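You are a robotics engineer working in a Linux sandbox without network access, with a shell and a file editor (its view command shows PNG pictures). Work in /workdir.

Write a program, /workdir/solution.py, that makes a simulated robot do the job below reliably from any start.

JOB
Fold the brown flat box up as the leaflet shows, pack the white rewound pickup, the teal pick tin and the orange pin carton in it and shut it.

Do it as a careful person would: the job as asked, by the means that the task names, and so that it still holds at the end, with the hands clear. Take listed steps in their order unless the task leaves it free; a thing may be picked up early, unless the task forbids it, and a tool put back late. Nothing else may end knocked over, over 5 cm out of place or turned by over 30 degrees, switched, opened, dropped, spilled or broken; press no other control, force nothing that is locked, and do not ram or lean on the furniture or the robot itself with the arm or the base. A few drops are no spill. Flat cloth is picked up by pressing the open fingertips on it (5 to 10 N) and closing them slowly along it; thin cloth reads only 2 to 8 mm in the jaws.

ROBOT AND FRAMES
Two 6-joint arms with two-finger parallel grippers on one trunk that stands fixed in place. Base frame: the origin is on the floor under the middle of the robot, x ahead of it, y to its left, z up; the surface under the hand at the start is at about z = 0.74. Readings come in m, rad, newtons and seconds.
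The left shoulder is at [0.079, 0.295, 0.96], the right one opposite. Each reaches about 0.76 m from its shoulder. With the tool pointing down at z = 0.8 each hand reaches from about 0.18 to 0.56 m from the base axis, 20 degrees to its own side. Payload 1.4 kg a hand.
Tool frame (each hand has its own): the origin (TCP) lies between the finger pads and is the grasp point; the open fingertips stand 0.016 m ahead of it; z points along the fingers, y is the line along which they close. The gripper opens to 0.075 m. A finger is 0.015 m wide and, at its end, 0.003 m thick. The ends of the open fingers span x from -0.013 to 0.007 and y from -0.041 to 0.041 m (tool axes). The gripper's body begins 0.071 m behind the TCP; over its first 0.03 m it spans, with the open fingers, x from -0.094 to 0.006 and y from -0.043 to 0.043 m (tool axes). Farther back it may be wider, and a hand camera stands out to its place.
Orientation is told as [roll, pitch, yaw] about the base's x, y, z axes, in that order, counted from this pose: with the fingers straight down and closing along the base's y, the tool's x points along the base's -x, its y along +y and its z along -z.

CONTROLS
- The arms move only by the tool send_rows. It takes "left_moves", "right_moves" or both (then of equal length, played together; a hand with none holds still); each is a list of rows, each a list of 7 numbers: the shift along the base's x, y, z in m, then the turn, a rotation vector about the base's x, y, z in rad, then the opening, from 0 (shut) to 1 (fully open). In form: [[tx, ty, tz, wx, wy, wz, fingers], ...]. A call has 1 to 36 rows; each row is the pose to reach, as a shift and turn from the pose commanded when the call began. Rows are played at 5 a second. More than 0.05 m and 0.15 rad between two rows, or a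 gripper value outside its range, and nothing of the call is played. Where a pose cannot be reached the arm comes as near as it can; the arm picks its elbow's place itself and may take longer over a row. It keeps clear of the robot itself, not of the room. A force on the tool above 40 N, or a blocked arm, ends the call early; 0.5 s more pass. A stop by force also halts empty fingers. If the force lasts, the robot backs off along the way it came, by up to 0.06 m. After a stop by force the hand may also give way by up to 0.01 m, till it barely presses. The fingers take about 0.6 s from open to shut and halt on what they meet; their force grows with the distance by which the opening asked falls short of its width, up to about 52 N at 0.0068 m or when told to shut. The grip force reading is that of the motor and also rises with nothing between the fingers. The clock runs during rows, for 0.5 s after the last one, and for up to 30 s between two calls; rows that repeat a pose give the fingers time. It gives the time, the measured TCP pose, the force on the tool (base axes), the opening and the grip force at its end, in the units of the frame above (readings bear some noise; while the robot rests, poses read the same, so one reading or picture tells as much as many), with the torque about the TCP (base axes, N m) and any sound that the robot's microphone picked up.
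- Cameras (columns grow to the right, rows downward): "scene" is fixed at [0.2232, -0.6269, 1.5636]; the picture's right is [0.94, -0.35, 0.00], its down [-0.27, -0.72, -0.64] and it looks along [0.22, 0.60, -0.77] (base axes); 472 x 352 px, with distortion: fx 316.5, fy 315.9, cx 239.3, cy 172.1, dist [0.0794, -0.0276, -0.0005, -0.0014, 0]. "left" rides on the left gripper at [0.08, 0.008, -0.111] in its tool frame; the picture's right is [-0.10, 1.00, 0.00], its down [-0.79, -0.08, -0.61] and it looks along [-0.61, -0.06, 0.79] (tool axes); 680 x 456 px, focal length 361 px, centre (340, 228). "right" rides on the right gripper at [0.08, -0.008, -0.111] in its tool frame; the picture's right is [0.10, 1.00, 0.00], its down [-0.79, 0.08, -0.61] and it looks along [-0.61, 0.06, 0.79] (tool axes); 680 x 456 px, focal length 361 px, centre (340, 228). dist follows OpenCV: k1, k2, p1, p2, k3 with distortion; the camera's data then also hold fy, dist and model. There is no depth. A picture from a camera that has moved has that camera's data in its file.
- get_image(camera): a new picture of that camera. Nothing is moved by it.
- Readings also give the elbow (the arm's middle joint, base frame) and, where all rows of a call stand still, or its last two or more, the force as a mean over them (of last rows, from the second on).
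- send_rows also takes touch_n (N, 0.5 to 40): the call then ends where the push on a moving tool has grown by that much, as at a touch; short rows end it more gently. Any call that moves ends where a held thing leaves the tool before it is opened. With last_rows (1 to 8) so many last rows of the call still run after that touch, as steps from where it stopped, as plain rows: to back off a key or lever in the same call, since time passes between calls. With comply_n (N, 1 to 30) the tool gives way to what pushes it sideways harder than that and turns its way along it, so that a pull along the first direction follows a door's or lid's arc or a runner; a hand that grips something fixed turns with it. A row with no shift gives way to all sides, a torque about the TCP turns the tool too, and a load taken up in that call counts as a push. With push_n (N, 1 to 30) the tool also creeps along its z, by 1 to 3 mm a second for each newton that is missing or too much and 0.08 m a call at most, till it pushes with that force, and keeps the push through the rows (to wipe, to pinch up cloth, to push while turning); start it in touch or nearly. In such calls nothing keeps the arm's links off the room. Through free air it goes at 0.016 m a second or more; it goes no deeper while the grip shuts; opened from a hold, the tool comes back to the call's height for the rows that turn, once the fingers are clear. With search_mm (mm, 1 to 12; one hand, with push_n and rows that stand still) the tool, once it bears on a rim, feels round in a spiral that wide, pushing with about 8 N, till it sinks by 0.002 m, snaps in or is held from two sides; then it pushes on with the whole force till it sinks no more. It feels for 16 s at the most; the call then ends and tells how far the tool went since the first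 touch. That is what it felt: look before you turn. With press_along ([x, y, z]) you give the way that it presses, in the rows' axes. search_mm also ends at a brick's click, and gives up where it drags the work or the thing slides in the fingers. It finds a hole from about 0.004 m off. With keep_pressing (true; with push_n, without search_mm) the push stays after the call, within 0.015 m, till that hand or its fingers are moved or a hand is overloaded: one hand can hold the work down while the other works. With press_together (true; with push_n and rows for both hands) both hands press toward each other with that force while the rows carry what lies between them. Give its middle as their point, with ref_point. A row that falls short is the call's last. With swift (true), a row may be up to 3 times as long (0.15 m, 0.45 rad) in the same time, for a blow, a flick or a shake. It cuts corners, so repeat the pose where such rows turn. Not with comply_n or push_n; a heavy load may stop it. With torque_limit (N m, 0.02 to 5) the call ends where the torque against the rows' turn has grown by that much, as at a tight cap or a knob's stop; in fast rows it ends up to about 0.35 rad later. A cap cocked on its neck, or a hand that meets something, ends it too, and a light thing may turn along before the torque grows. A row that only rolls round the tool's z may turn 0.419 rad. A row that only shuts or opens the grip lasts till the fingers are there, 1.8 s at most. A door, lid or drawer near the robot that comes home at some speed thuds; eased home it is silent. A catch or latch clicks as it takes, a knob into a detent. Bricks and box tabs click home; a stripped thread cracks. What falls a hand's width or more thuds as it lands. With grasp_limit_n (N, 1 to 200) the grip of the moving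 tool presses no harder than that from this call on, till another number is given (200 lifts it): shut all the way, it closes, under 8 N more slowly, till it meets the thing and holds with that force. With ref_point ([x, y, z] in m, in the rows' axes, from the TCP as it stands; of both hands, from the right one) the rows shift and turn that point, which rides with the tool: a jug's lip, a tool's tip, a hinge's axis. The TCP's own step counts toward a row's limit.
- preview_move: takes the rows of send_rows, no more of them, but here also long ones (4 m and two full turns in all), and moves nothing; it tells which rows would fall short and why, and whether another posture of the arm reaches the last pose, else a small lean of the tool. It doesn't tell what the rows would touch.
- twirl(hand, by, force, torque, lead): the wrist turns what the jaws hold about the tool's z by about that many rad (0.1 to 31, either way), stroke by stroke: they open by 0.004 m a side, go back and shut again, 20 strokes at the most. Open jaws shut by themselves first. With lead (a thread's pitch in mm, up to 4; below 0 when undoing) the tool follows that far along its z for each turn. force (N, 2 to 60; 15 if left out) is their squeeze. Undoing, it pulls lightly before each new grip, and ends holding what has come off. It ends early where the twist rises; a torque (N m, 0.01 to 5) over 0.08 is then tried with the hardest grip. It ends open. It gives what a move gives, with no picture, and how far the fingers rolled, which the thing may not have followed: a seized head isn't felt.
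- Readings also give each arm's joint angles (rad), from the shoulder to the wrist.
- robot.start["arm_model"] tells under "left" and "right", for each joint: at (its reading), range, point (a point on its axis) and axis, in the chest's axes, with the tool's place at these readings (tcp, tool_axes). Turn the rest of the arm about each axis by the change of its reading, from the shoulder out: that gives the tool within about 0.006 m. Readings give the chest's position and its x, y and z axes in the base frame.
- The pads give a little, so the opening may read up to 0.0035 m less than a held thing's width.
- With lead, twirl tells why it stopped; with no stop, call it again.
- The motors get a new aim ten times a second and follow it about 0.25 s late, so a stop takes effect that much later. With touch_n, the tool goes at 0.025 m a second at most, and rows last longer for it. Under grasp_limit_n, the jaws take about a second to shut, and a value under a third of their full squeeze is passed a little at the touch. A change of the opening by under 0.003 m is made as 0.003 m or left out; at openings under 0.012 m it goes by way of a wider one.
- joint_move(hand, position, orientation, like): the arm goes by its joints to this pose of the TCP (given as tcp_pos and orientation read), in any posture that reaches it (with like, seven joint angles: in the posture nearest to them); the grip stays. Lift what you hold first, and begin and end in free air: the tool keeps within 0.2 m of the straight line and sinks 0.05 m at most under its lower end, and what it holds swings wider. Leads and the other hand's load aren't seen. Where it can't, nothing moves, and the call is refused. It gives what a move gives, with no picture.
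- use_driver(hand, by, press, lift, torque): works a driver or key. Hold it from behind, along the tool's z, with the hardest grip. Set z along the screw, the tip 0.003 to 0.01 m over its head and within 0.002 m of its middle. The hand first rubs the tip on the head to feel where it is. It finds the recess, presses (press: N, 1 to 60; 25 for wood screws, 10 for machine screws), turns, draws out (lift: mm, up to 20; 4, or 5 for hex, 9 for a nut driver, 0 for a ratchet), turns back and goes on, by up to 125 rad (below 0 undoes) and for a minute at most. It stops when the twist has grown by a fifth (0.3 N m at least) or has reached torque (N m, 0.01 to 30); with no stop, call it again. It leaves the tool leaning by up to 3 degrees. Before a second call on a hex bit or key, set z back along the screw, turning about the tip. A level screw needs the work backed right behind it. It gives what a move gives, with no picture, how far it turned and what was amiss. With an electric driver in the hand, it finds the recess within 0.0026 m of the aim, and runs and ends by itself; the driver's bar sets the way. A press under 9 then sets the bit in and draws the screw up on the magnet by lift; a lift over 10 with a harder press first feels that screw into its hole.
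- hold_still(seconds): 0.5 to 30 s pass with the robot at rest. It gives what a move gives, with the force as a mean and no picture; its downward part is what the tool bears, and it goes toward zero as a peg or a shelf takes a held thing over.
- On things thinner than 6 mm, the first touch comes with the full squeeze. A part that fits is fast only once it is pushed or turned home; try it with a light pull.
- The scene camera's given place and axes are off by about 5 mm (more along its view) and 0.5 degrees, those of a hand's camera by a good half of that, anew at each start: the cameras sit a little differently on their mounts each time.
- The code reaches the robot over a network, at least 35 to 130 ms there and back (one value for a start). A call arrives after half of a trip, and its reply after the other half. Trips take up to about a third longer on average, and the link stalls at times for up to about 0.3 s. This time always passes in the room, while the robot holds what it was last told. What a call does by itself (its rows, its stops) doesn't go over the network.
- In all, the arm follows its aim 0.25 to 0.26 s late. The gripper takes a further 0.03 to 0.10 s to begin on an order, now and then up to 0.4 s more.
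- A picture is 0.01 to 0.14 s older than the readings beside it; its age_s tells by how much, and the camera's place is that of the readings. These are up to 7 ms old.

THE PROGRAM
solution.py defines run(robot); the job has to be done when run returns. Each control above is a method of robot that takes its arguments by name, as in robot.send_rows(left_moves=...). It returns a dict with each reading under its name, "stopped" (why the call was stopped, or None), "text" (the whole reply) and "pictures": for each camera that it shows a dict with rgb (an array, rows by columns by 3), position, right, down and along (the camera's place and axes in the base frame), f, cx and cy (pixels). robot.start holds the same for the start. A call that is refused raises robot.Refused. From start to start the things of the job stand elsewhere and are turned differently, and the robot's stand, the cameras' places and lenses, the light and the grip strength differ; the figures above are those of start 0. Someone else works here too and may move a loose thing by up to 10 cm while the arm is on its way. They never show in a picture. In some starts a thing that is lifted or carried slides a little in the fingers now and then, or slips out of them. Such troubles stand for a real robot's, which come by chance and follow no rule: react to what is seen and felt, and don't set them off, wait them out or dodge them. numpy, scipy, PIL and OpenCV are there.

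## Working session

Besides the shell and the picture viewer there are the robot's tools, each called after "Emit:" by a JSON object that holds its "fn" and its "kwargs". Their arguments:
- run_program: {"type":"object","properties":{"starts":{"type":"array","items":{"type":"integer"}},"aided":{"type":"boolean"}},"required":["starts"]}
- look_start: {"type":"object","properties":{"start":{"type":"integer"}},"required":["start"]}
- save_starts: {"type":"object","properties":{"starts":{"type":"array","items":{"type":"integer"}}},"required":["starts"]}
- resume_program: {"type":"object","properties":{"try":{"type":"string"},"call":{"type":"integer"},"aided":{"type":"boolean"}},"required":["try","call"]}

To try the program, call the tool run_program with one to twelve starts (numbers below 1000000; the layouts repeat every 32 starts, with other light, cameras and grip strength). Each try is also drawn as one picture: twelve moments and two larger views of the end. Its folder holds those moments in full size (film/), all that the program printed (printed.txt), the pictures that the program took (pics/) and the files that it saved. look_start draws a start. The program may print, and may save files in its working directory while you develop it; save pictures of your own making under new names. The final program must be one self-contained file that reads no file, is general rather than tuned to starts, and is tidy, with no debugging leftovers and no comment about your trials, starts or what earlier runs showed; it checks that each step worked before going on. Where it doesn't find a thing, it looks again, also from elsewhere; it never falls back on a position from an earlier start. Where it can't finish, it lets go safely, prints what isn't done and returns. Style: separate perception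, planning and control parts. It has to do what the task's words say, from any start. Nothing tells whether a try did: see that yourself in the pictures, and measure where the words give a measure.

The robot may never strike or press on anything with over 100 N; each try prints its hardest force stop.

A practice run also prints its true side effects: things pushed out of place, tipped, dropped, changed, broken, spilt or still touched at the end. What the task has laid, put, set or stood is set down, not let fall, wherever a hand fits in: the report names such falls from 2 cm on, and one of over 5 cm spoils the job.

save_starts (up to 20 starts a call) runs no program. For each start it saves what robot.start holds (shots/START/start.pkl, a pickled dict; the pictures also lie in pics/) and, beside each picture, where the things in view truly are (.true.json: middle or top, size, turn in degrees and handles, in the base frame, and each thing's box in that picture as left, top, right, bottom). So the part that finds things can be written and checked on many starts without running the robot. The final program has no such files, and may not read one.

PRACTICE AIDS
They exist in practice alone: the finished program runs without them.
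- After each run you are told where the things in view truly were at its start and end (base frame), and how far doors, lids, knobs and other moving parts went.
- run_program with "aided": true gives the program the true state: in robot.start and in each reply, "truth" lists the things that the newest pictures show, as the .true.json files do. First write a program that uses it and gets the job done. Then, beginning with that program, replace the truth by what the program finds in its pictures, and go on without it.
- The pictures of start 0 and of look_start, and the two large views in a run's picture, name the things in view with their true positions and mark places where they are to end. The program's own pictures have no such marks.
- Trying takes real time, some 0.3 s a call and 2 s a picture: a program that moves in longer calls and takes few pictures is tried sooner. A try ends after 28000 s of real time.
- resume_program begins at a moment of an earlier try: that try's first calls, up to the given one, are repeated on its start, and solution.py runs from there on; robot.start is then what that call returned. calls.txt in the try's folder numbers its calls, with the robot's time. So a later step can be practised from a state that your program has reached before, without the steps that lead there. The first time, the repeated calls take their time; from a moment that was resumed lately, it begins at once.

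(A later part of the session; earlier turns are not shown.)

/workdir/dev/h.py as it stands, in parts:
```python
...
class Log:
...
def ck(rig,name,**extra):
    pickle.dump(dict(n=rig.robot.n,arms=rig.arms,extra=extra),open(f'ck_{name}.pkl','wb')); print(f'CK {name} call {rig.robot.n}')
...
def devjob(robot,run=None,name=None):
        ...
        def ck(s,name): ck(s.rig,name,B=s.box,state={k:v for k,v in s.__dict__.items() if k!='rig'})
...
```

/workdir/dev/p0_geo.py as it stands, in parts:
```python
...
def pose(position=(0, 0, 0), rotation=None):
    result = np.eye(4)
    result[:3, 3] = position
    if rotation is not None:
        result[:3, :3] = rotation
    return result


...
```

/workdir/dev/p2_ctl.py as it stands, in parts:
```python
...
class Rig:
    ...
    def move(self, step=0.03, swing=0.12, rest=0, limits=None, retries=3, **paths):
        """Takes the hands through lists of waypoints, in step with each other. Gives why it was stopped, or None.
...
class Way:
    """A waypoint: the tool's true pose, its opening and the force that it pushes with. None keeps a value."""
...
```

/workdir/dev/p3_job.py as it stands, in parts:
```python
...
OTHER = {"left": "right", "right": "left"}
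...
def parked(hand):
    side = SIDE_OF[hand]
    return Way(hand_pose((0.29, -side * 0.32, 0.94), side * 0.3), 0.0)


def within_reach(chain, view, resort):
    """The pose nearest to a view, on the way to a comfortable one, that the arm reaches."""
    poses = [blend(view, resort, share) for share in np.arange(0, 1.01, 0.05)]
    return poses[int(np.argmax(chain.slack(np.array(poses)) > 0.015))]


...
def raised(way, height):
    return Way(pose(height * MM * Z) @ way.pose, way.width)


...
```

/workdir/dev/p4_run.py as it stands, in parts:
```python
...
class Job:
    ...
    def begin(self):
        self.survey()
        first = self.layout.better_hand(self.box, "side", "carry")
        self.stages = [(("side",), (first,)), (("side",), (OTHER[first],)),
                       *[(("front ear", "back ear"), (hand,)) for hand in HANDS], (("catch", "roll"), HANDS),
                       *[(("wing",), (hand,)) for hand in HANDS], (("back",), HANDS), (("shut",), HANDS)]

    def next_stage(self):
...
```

```bash
cd /workdir/dev; cat p4_run.py
```

```text
from p3_job import *  # DEV
# ============================================================================
# The job, step by step
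# ============================================================================

SET_TIME = 4.5
FULL_GRIP = {"grasp_limit_n": 200}
LATCHED = {"left side": 90, "right side": 90, "left front ear": 90, "right front ear": 90,
           "front": 89.5, "top": 81, "inner": 98}


def apart(first, second):
    """How far two poses of the box differ at its ends."""
    return np.linalg.norm(first[:2, 3] - second[:2, 3]) + 0.12 * abs(wrap(yaw_of(first) - yaw_of(second)))


class Job:
    def __init__(self, robot):
        self.rig = Rig(robot)
        self.chains = {hand: arm.chain for hand, arm in self.rig.arms.items()}
        self.box, self.table = None, None
        self.angles, self.items, self.packed = {}, {}, {}
        self.stages = []

    def note(self, *args):  # DEV
        pass  # DEV

    def ck(self, *args):  # DEV
        pass  # DEV

    @property
    def layout(self):
        return Layout(self.chains, self.table, self.items)

    # ---- Looking

    def survey(self):
        """Finds the blank, and from close views of it how each arm's true pose differs from its readings."""
        rig, all_round = self.rig, np.arange(0, 360, 5)
        shots = [rig.shot_of(camera, picture) for camera, picture in rig.robot.start["pictures"].items()]
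        rig.move(**{hand: [parked(hand)] for hand in HANDS}, step=0.045)
        guess = search_box(shots, on_table(0.4, 0.03, 0.0), {}, 0.26, all_round, 0.006)
        fits = []
        for hand in HANDS:
            for view in survey_views(self.chains[hand], hand, guess[:2, 3]):
                rig.move(**{hand: [view]}, step=0.04, rest=1)
                shot = rig.look(hand)
                if not fits:
                    guess = search_box([shot], guess, {}, 0.14, all_round, 0.006)
                seen = search_box([shot], guess, {}, 0.05, np.arange(-12, 13, 2))
                fits.append(BoxFit(shot, seen, {}, np.r_[[0.06] * 3, [0.02] * 3]))
            rig.move(**{hand: [parked(hand)]}, step=0.04)
        self.box, misfits = calibrate(rig, fits)
        print("fits", [(fit.count, round(fit.share, 2)) for fit in fits], misfits, self.box[:2, 3] / MM, yaw_of(self.box) / DEG)  # DEV
        shots = [fit.shot for fit in fits]
        for shot in shots:
            shot.camera = rig.arms[shot.hand].true_camera(shot)
        for name in ITEMS:
            self.spot(name, shots)
        self.table = Table(shots, self.box, self.items)
        print("items", {name: (place[:2, 3] / MM).round() for name, place in self.items.items()}, self.table.edge)  # DEV

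    def spot(self, name, shots):
        """Notes where an item lies on the table, if the pictures show it."""
        sightings = [sighting for shot in shots for sighting in sight(shot, name)
                     if np.abs(sighting.pose[:2, 3] - self.box[:2, 3]).max() < 0.42]
        if sightings:
            self.items[name] = min(sightings, key=lambda sighting: sighting.doubt).pose
        return bool(sightings)

    def locate(self, hand):
        """Fits the box and its loose folds anew in a hand's picture."""
        shot = self.rig.look(hand)
        angles = {name: angle * DEG for name, angle in self.angles.items()}
        loose = {name: 7 * DEG for name in self.angles if "inner" not in self.angles or name not in LATCHED}
        spread = np.array([0.02, 0.02, 0.04, 0.006, 0.006, 0.002])
        fit = BoxFit(shot, self.box, angles, spread, loose)
        if fit.share < 0.75 or fit.count < 50:
            found = search_box([shot], self.box, angles, 0.12, np.arange(-45, 46, 3))
            fit = max(fit, BoxFit(shot, found, angles, spread, loose), key=lambda fit: fit.count)
        print("  fit", fit.count, round(fit.share, 2), apply(inverse(self.box), fit.box[:3, 3]) / MM, round(wrap(yaw_of(fit.box) - yaw_of(self.box)) / DEG, 1), {"".join(w[0] for w in name.split()): round(fit.angles[name] / DEG) for name in loose})  # DEV
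        self.box = on_table(*fit.box[:2, 3], yaw_of(fit.box))
        self.angles.update({name: fit.angles[name] / DEG for name in loose})
        for name in list(self.items):
            self.spot(name, [shot])
        return shot

    # ---- Getting ready for a step

    def stand_by(self, *hands):
        self.rig.move(**{hand: [Way(within_reach(self.chains[hand], ready_way(self.box, hand).pose, parked(hand).pose))]
                         for hand in hands}, step=0.04)

    def sites(self, step, hand):
        return [role.site(self.chains, self.box) for role in roles_of(step, hand)]

    def arrange(self):
        """Takes the box to where the next stages are within reach, unless it lies well enough."""
        carriers = [hand for hand in HANDS if hand + " side" in self.angles]
        move = self.layout.best_place(self.box, self.angles, self.stages, carriers) if carriers else None
        if move:
            self.carry(*move)

    def carry(self, goal, hand):
        """Draws the box over the mat by a standing side."""
        rig, grip = self.rig, roles_of("carry", hand)[0]
        print("carry", hand, goal[:2, 3] / MM, yaw_of(goal) / DEG)  # DEV
        rig.move(**{hand: [carrying_way(grip.site(self.chains, self.box, goal), hand, 100, 40)]}, rest=1)
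        self.locate(hand)
        site = grip.site(self.chains, self.box, goal)
        rig.move(**{hand: [carrying_way(site, hand, 70, 40), carrying_way(site, hand, 22, 40)]})
        rig.move(**{hand: [carrying_way(site, hand, 22, 0)]}, rest=3, limits={"grasp_limit_n": 25})
        self.note("gripped", hand)  # DEV
        sites = [Site(blend(self.box, goal, share), site.ease) for share in np.linspace(0, 1, 7)]
        rig.move(**{hand: [carrying_way(site, hand, 27, 0) for site in sites] + [carrying_way(sites[-1], hand, 22, 0)]},
                 step=0.012, swing=0.06, rest=1)
        self.note("drawn", hand)  # DEV
        rig.move(**{hand: [carrying_way(sites[-1], hand, height, 36) for height in (22, 22, 100)]}, limits=FULL_GRIP, rest=1)
        self.box = goal
        self.locate(hand)
        self.note("carried", hand)  # DEV
        self.stand_by(hand)

    def approach(self, step, hands, hover):
        """Brings a hand over its work and finds the box from there. Gives the hand, its site and the other hand's."""
        for _ in range(3):
            self.arrange()
            layout, before = self.layout, self.box
            hand = min(hands, key=lambda hand: layout.step_costs(before[None], self.stages[0][0], hand)[0])
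            self.rig.move(**{hand: [hover(self.sites(step, hand)[0], hand)]}, rest=1)
            self.locate(hand)
            if apart(before, self.box) < 20 * MM:
                break
            self.stand_by(hand)
        print(step, hand, [site.ease.tolist() for site in self.sites(step, hand)])  # DEV
        return hand, *self.sites(step, hand)

    # ---- Folding

    def fold_flap(self, kind, hands):
        """Creases a flat side or wing far past upright, so that it springs back to upright."""
        hand, site, held = self.approach(kind, hands, lambda site, hand: Flap(site, hand, kind).beside(85))
        rig, arm, flap, hold = self.rig, self.rig.arms[hand], Flap(site, hand, kind), Hold(held, OTHER[hand], kind)
        press = 13
        rig.move(**{hand: [flap.beside(80), flap.beside(12)], hold.hand: [hold.over(85), hold.over(12)]})
        rig.move(**{hand: [flap.beside(-3, 4)], hold.hand: [hold.down()]}, step=0.012)
        counter = hold.down(-0.5 * press * flap.inward[:2])
        rig.move(**{hand: flap.slide_in(flap.place_of(arm)[1], press), hold.hand: [hold.down()] * 2 + [counter]},
                 step=0.005)
        self.note("push", hand)  # DEV
        start = flap.place_of(arm)
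        rig.move(**{hand: [flap.caught(start, angle, press - 1) for angle in steps(0, flap.catch, 6)]}, rest=3)
        self.note("caught", hand)  # DEV
        rig.move(**{hand: flap.hook_and_turn(), hold.hand: [hold.down()]}, step=0.012)
        self.note("turned", hand)  # DEV
        rig.move(**{hand: [flap.on_face(angle, np.interp(angle, [130, flap.peak], [4, 14]))
                           for angle in steps(135, flap.peak, 6)]})
        self.note("peak", hand)  # DEV
        rig.wait(SET_TIME)
        rig.move(**{hand: flap.let_back()})
        rig.move(**{hold.hand: [hold.over(2), hold.over(85)]})
        self.angles[f"{hand} {kind}"] = 0.58 * flap.peak
        self.note("folded", hand)  # DEV
        self.stand_by(*HANDS)
        return hand

    def turn_ears(self, hands):
        hand, site, held = self.approach("front ear", hands,
                                         lambda site, hand: site.way((SIDE_OF[hand] * 125, -70, 95)))
        rig, side, on_lid = self.rig, SIDE_OF[hand], Hold(held, OTHER[hand], "front ear")
        rig.move(**{on_lid.hand: [on_lid.over(85), on_lid.over(12), on_lid.down()]})
        for stroke, first, peak, last in (("front first", -45, 60, 20), ("front second", 20, 148, 70)):
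            self.ear_stroke(site, hand, stroke, first, peak, last)
        site, held = self.sites("back ear", hand)
        on_floor = Hold(held, OTHER[hand], "back ear")
        rig.move(**{hand: [site.way((side * 125, 0, 80))], on_floor.hand: [
            on_lid.over(2), on_lid.over(70), on_floor.over(70), on_floor.over(12), on_floor.down()]})
        self.ear_stroke(site, hand, "back", -45, 143, 60)
        nudge = [site.against(hand + " side", {hand + " side": angle}, (side * 128, 0), 0, (side * 20, 0), push)
                 for angle, push in ((70, 0), (94, 1.5))]
        rig.move(**{hand: [raised(nudge[0], 45), *nudge, nudge[1], nudge[0], raised(nudge[0], 50)]}, step=0.02)
        rig.move(**{on_floor.hand: [on_floor.over(2), on_floor.over(85)]})
        self.angles.update({hand + " side": 90, hand + " front ear": 86, hand + " back ear": 84})
        self.note("ears", hand)  # DEV
        self.stand_by(*HANDS)
        return hand

    def ear_stroke(self, site, hand, stroke, first, peak, last):
        start = ear_way(site, hand, stroke, first)
        self.rig.move(**{hand: [raised(start, 50), start] + [ear_way(site, hand, stroke, angle, 1.4)
                                                              for angle in steps(first + 10, peak, 14)]})
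        self.note(stroke, hand)  # DEV
        if peak > 90:
            self.rig.wait(SET_TIME - 1)
        back = [ear_way(site, hand, stroke, angle) for angle in steps(peak - 15, last, 20)]
        self.rig.move(**{hand: back + [raised(back[-1], 50)]})

    def fold_front(self, hands):
        hand, site, held = self.approach("catch", hands, lambda site, hand: Front(site, hand).beside(95))
        self.lift_front(hand, Front(site, hand), Hold(held, OTHER[hand], "catch"))
        site, held = self.sites("roll", hand)
        self.roll_front(hand, Front(site, hand), Hold(held, OTHER[hand], "roll"))
        self.latch_front(hand, Front(site, hand))
        self.angles.update(LATCHED)
        self.stand_by(*HANDS)
        return hand

    def lift_front(self, hand, front, hold):
        rig, arm, press = self.rig, self.rig.arms[hand], 10
        rig.move(**{hand: [front.beside(90), front.beside(12)], hold.hand: [hold.over(90), hold.over(12)]})
        rig.move(**{hand: [front.beside(-3, 4)], hold.hand: [hold.down()]}, step=0.012)
        rig.move(**{hand: front.slide_in(front.site.tip_of(arm)[2], press),
                    hold.hand: [hold.down()] * 2 + [hold.down((front.side * 0.6 * press, 0))]}, step=0.005)
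        self.note("push", hand)  # DEV
        start = front.site.tip_of(arm)
        rig.move(**{hand: [front.caught(start, angle, press) for angle in steps(0, 82, 6)]}, swing=0.07)
        self.note("caught", hand)  # DEV
        rig.wait(SET_TIME - 1)
        rig.move(**{hand: [front.caught(start, 82, 0), front.caught(start, 82, 0, 20)], hold.hand: [hold.down()]})
        rig.move(**{hold.hand: [hold.over(2), hold.over(12)]})
        self.note("lifted", hand)  # DEV

    def roll_front(self, hand, front, hold):
        rig, side = self.rig, front.side
        start = front.pushed_up(33)
        rig.move(**{hand: [front.site.way((side * 120, -135, 95), side * 30, (side * 15, 0)), raised(start, 50), start],
                    hold.hand: [hold.over(12), hold.down()]})
        rig.move(**{hand: [front.pushed_up(angle, np.interp(angle, [40, 75], [0, 2.5])) for angle in steps(40, 88, 8)]
                    + [front.rolled(roll, 5) for roll in steps(10, 50, 10)]
                    + [front.rolled(roll, 6, 6) for roll in steps(60, 100, 10)]})
        self.note("rolled", hand)  # DEV
        rig.move(**{hold.hand: [hold.over(2), hold.over(15), hold.over(55, (-side * 20, 14)), hold.over(80, (-side * 90, 24))]})
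        rig.move(**{hand: [front.rolled(roll, 7, 2) for roll in steps(110, 130, 10)]})
        self.note("r130", hand)  # DEV

    def latch_front(self, hand, front):
        """The jaws squeeze the tabs over their slots, then ease off while pressing down so that the tabs drop in."""
        rig = self.rig
        rig.move(**{hand: [front.rolled(roll, 2, -2) for roll in steps(140, 160, 10)]})
        height, rig.heard = front.site.tip_of(rig.arms[hand])[2], []
        for _, grip in product(range(3), (200, 22, 15, 10)):
            if grip == 200:
                rig.move(**{hand: [front.astride(height + 2, 14), front.astride(height + 6, 0)]}, rest=4, limits=FULL_GRIP)
            else:
                rig.move(**{hand: [front.astride(height, 0, 20)]}, rest=3, limits={"grasp_limit_n": grip})
            clicks = "".join(rig.heard).count("click")
            heard = list(rig.heard); self.note(f"latch {grip}", hand); rig.heard = heard  # DEV
            if clicks >= 2:
                break
        else:
            raise GiveUp("the inner wall's tabs don't click in")
        rig.move(**{hand: [front.astride(height, 0), front.astride(height, 34), front.astride(height, 34), front.astride(85, 34)]},
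                 limits=FULL_GRIP)
        self.note("front", hand)  # DEV

    def fold_back(self, hands):
        hand, site, held = self.approach("back", hands, lambda site, hand: raised(Lid(site, hand).by_wing(0, 34), 75))
        rig, holder = self.rig, OTHER[hand]
        rig.move(**{holder: [clamp_way(held, holder, 85, 30), clamp_way(held, holder, 16, 30)]})
        rig.move(**{holder: [clamp_way(held, holder, 16, 0)]}, rest=2)
        rig.move(**{holder: [clamp_way(held, holder, 16, 0, 8)]})
        self.raise_back(hand, Lid(site, hand))
        self.locate(hand)
        self.crease_flap(hand, Lid(Site(self.box), hand))
        rig.move(**{holder: [clamp_way(held, holder, 16, width) for width in (0, 30, 30)] + [clamp_way(held, holder, 85, 30)]})
        self.stand_by(*HANDS)
        return hand

    def raise_back(self, hand, lid):
        rig = self.rig
        rig.move(**{hand: [raised(lid.by_wing(0, 34), 70), lid.by_wing(0, 34)]})
        rig.move(**{hand: [lid.by_wing(0, 0)]}, rest=3, limits={"grasp_limit_n": 14})
        self.note("wing held", hand)  # DEV
        rig.move(**{hand: [lid.by_wing(angle, 0, 3) for angle in steps(6, 102, 6)]})
        self.note("up", hand)  # DEV
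        rig.wait(SET_TIME)
        rig.move(**{hand: [lid.by_wing(angle, 0) for angle in steps(95, 62, 8)]})
        rig.move(**{hand: [lid.by_wing(62, 30), lid.by_wing(62, 30), lid.by_wing(62, 30, out=60)]}, limits=FULL_GRIP)
        self.note("let go", hand)  # DEV
        self.angles.update(back=46, lid=0)

    def crease_flap(self, hand, lid, peak=120):
        rig, back, bend = self.rig, self.angles["back"], self.angles["lid"]
        upright, rest = 90 - back - bend, 0.57 * peak
        rig.move(**{hand: [lid.by_flap(back, bend, upright + 20, 54, 70), lid.by_flap(back, bend, upright, 54, 45),
                           lid.by_flap(back, bend, upright, 54)]})
        rig.move(**{hand: [lid.by_flap(back, bend, upright, 0)]}, rest=3)
        self.note("pinched", hand)  # DEV
        rig.move(**{hand: [lid.by_flap(np.interp(angle, [upright, peak], [back, back - 10]), bend, angle, 0)
                           for angle in steps(upright + 10, peak, 10)]})
        self.note("peak", hand)  # DEV
        rig.wait(3)
        rig.move(**{hand: [lid.by_flap(back, bend, rest, width) for width in (0, 20, 20)] + [lid.by_flap(back, bend, rest, 20, 60)]})
        self.note("flap", hand)  # DEV
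        self.angles.update(back=back - 4, flap=rest)

    # ---- Packing

    def plan_packing(self, name):
        others = {other: place for other, place in self.items.items() if other != name}
        packed = {other: self.box @ place for other, place in self.packed.items()}
        packing = Packing(Layout(self.chains, self.table, others), self.box, self.angles, name, packed)
        return packing, *packing.plan(self.items[name])

    def pack(self, name):
        rig = self.rig
        packing, hand, width, pick, put, route = self.plan_packing(name)
        wide = min(width + packing.PICK_PLAY, OPENING)
        rig.move(**{hand: [raised(Way(pick, wide), 140), raised(Way(pick, wide), 85)]}, rest=1)
        before = self.items[name]  # DEV
        print(name, hand, self.spot(name, [rig.look(hand)]), (self.items[name] - before)[:2, 3] / MM)  # DEV
        packing, hand, width, pick, put, route = self.plan_packing(name)
        rig.move(**{hand: [raised(Way(pick, wide), 40), raised(Way(pick, wide), 20)]})
        rig.move(**{hand: [Way(pick, wide)]}, step=0.008, rest=1)
        rig.move(**{hand: [Way(pick, 0.0)]}, rest=4, limits={"grasp_limit_n": 18})
        self.note("picked", hand)  # DEV
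        stopped = rig.move(**{hand: [Way(tool, 0.0) for tool in route]}, retries=0, rest=1)
        self.note(f"over {stopped}", hand)  # DEV
        rig.move(**{hand: [raised(Way(put, 0.0), 12)]}, step=0.015, retries=0)
        rig.move(**{hand: [Way(put, 0.0, -2 * Z)]}, step=0.006, retries=0, rest=1)
        self.note("put", hand)  # DEV
        loose = Way(put, rig.arms[hand].width + packing.PUT_PLAY + 2 * MM)
        rig.move(**{hand: [loose, loose, loose, raised(loose, 25), raised(loose, 90)]}, step=0.02, rest=1)
        del self.items[name]
        self.packed[name] = inverse(self.box) @ packing.slot
        shot = self.locate(hand)
        print([(apply(inverse(self.box), s.pose[:3, 3]) / MM, round(s.doubt / MM, 1)) for s in sight(shot, name, TABLE_Z + CARD)])  # DEV
        self.note("packed", hand)  # DEV
        self.stand_by(hand)

    # ---- Shutting

    def shut(self, hands):
        def hover(site, hand):
            return backed_off(Lid(site, hand).pushed_over(self.angles["back"], self.angles["lid"], 68, gap=14), 70)

        hand, site, held = self.approach("shut", hands, hover)
        rig, lid, corner = self.rig, Lid(site, hand), Hold(held, OTHER[hand], "shut")
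        back, bend, flap = self.angles["back"], self.angles["lid"], 68
        self.angles["flap"] = flap
        start = lid.pushed_over(back, bend, flap, gap=14)
        rig.move(**{hand: [backed_off(start, 70), start], corner.hand: [corner.over(100), corner.over(56)]})
        rig.move(**{corner.hand: [corner.down()]})
        rig.move(**{hand: [lid.pushed_over(angle, np.interp(angle, [50, 90], [bend, 12]), flap, np.interp(angle, [50, 90], [0, 2.3]))
                           for angle in steps(back, 90, 7)]
                    + [lid.pushed_over(90, angle, flap, 2.3) for angle in steps(18, 56, 6)]}, rest=1)
        self.note("over", hand, corner.hand)  # DEV
        self.tuck(hand, lid, corner)
        self.stand_by(*HANDS)
        return hand

    def tuck(self, hand, lid, corner):
        """Bends the flap in with one fingertip till it is over the inside, lowers it there and presses the lid."""
        rig, arm = self.rig, self.rig.arms[hand]
        angle, spot = lid.touched(arm)
        rest, inward = self.angles["flap"], 1.5
        rig.move(**{hand: [lid.tucking(spot, angle, flap, np.interp(flap, [rest, 118], [-1.4, inward]))
                           for flap in steps(rest - 4, 118, 7)]}, step=0.01)
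        for lid_angle in (angle, 64, 68, 72, 76):
            self.note(f"bent {lid.lag(arm):.1f} {inward:.1f}", hand)  # DEV
            inward = np.clip(inward + 0.2 * lid.lag(arm), -2, 5)
            rig.move(**{hand: [lid.tucking(spot, lid_angle, 118, inward)]})
        self.note(f"dipped {lid.lag(arm):.1f}", hand)  # DEV
        width = arm.grip * OPENING / MM
        rig.move(**{hand: [lid.pressed(spot, lid_angle, tilt, width + wider, (0, -4))
                           for lid_angle, tilt, wider in ((77, 18, 5), (79, 10, 11), (82, 3, 17))]}, step=0.01, swing=0.06)
        self.note("peeled", hand)  # DEV
        rig.move(**{corner.hand: [corner.over(46), corner.over(60), raised(corner.over(60), 40)]})
        rig.move(**{hand: [lid.pressed(spot, 86, -3, 62, (0, -4)), lid.pressed(spot, 90, -7, 62, (0, -10))]}, step=0.01)
        self.note("pressed", hand)  # DEV
        rig.wait(SET_TIME + 1)
        rest = lid.pressed(spot, 90, -7, 62)
        rig.move(**{hand: [rest, raised(rest, 12), raised(rest, 70)]}, step=0.01)
        self.note("shut", hand)  # DEV

    # ---- The whole job

    def begin(self):
        self.survey()
        first = self.layout.better_hand(self.box, "side", "carry")
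        self.stages = [(("side",), (first,)), (("side",), (OTHER[first],)),
                       *[(("front ear", "back ear"), (hand,)) for hand in HANDS], (("catch", "roll"), HANDS),
                       *[(("wing",), (hand,)) for hand in HANDS], (("back",), HANDS), (("shut",), HANDS)]

    def next_stage(self):
        (step, *_), hands = self.stages[0]
        if step in Flap.KINDS:
            self.fold_flap(step, hands)
        elif step == "shut":
            for name in Packing.PLACES:
                if name not in self.packed:
                    self.pack(name)
            self.ck("packed")  # DEV
            self.shut(hands)
        else:
            {"front ear": self.turn_ears, "catch": self.fold_front, "back": self.fold_back}[step](hands)
        self.stages.pop(0)
        self.ck(f"s{9 - len(self.stages)}")  # DEV
```

```bash
cd /workdir; python - <<'E'
import re
p='dev/p4_run.py'; s=open(p).read()
s=s.replace("""        rig.move(**{hand: [raised(Way(pick, wide), 140), raised(Way(pick, wide), 85)]}, rest=1)
""","""        rig.move(**{OTHER[hand]: [parked(OTHER[hand])]}, step=0.04)
        view = within_reach(self.chains[hand], pose(100 * MM * Z) @ pick, parked(hand).pose)
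        rig.move(**{hand: [Way(view, wide)]}, rest=1)
""")
s=s.replace("""        rig.move(**{hand: [raised(Way(pick, wide), 40), raised(Way(pick, wide), 20)]})
""","""        rig.move(**{hand: [raised(Way(pick, wide), 60), raised(Way(pick, wide), 20)]})
""")
open(p,'w').write(s)
E
cat > solution.py <<'E'
import sys; sys.path.insert(0,'/workdir/dev')
from h import *
@main
def run(robot):
    j=devjob(robot); j.begin(); j.ck('s0')
    while j.stages: j.next_stage()
E
cd dev; OMP_NUM_THREADS=1 timeout 300 python fake.py 23 7
```

```text
23 457 rolled/l{hands: 3} r130/l{hands: 1} peak/r{rbody: 0} flap/r{rbody: 1} over/l{lbody: 4}
7 478 >l(393,103,-90) back/r{rsl: 5} ears/r{rsl: 8} rolled/l{hands: 3} r130/l{hands: 1} push/r{rbody: 6} caught/r{rbody: 6} peak/l{lbody: 0} flap/l{lbody: 1} over/l{lbody: 4}
```

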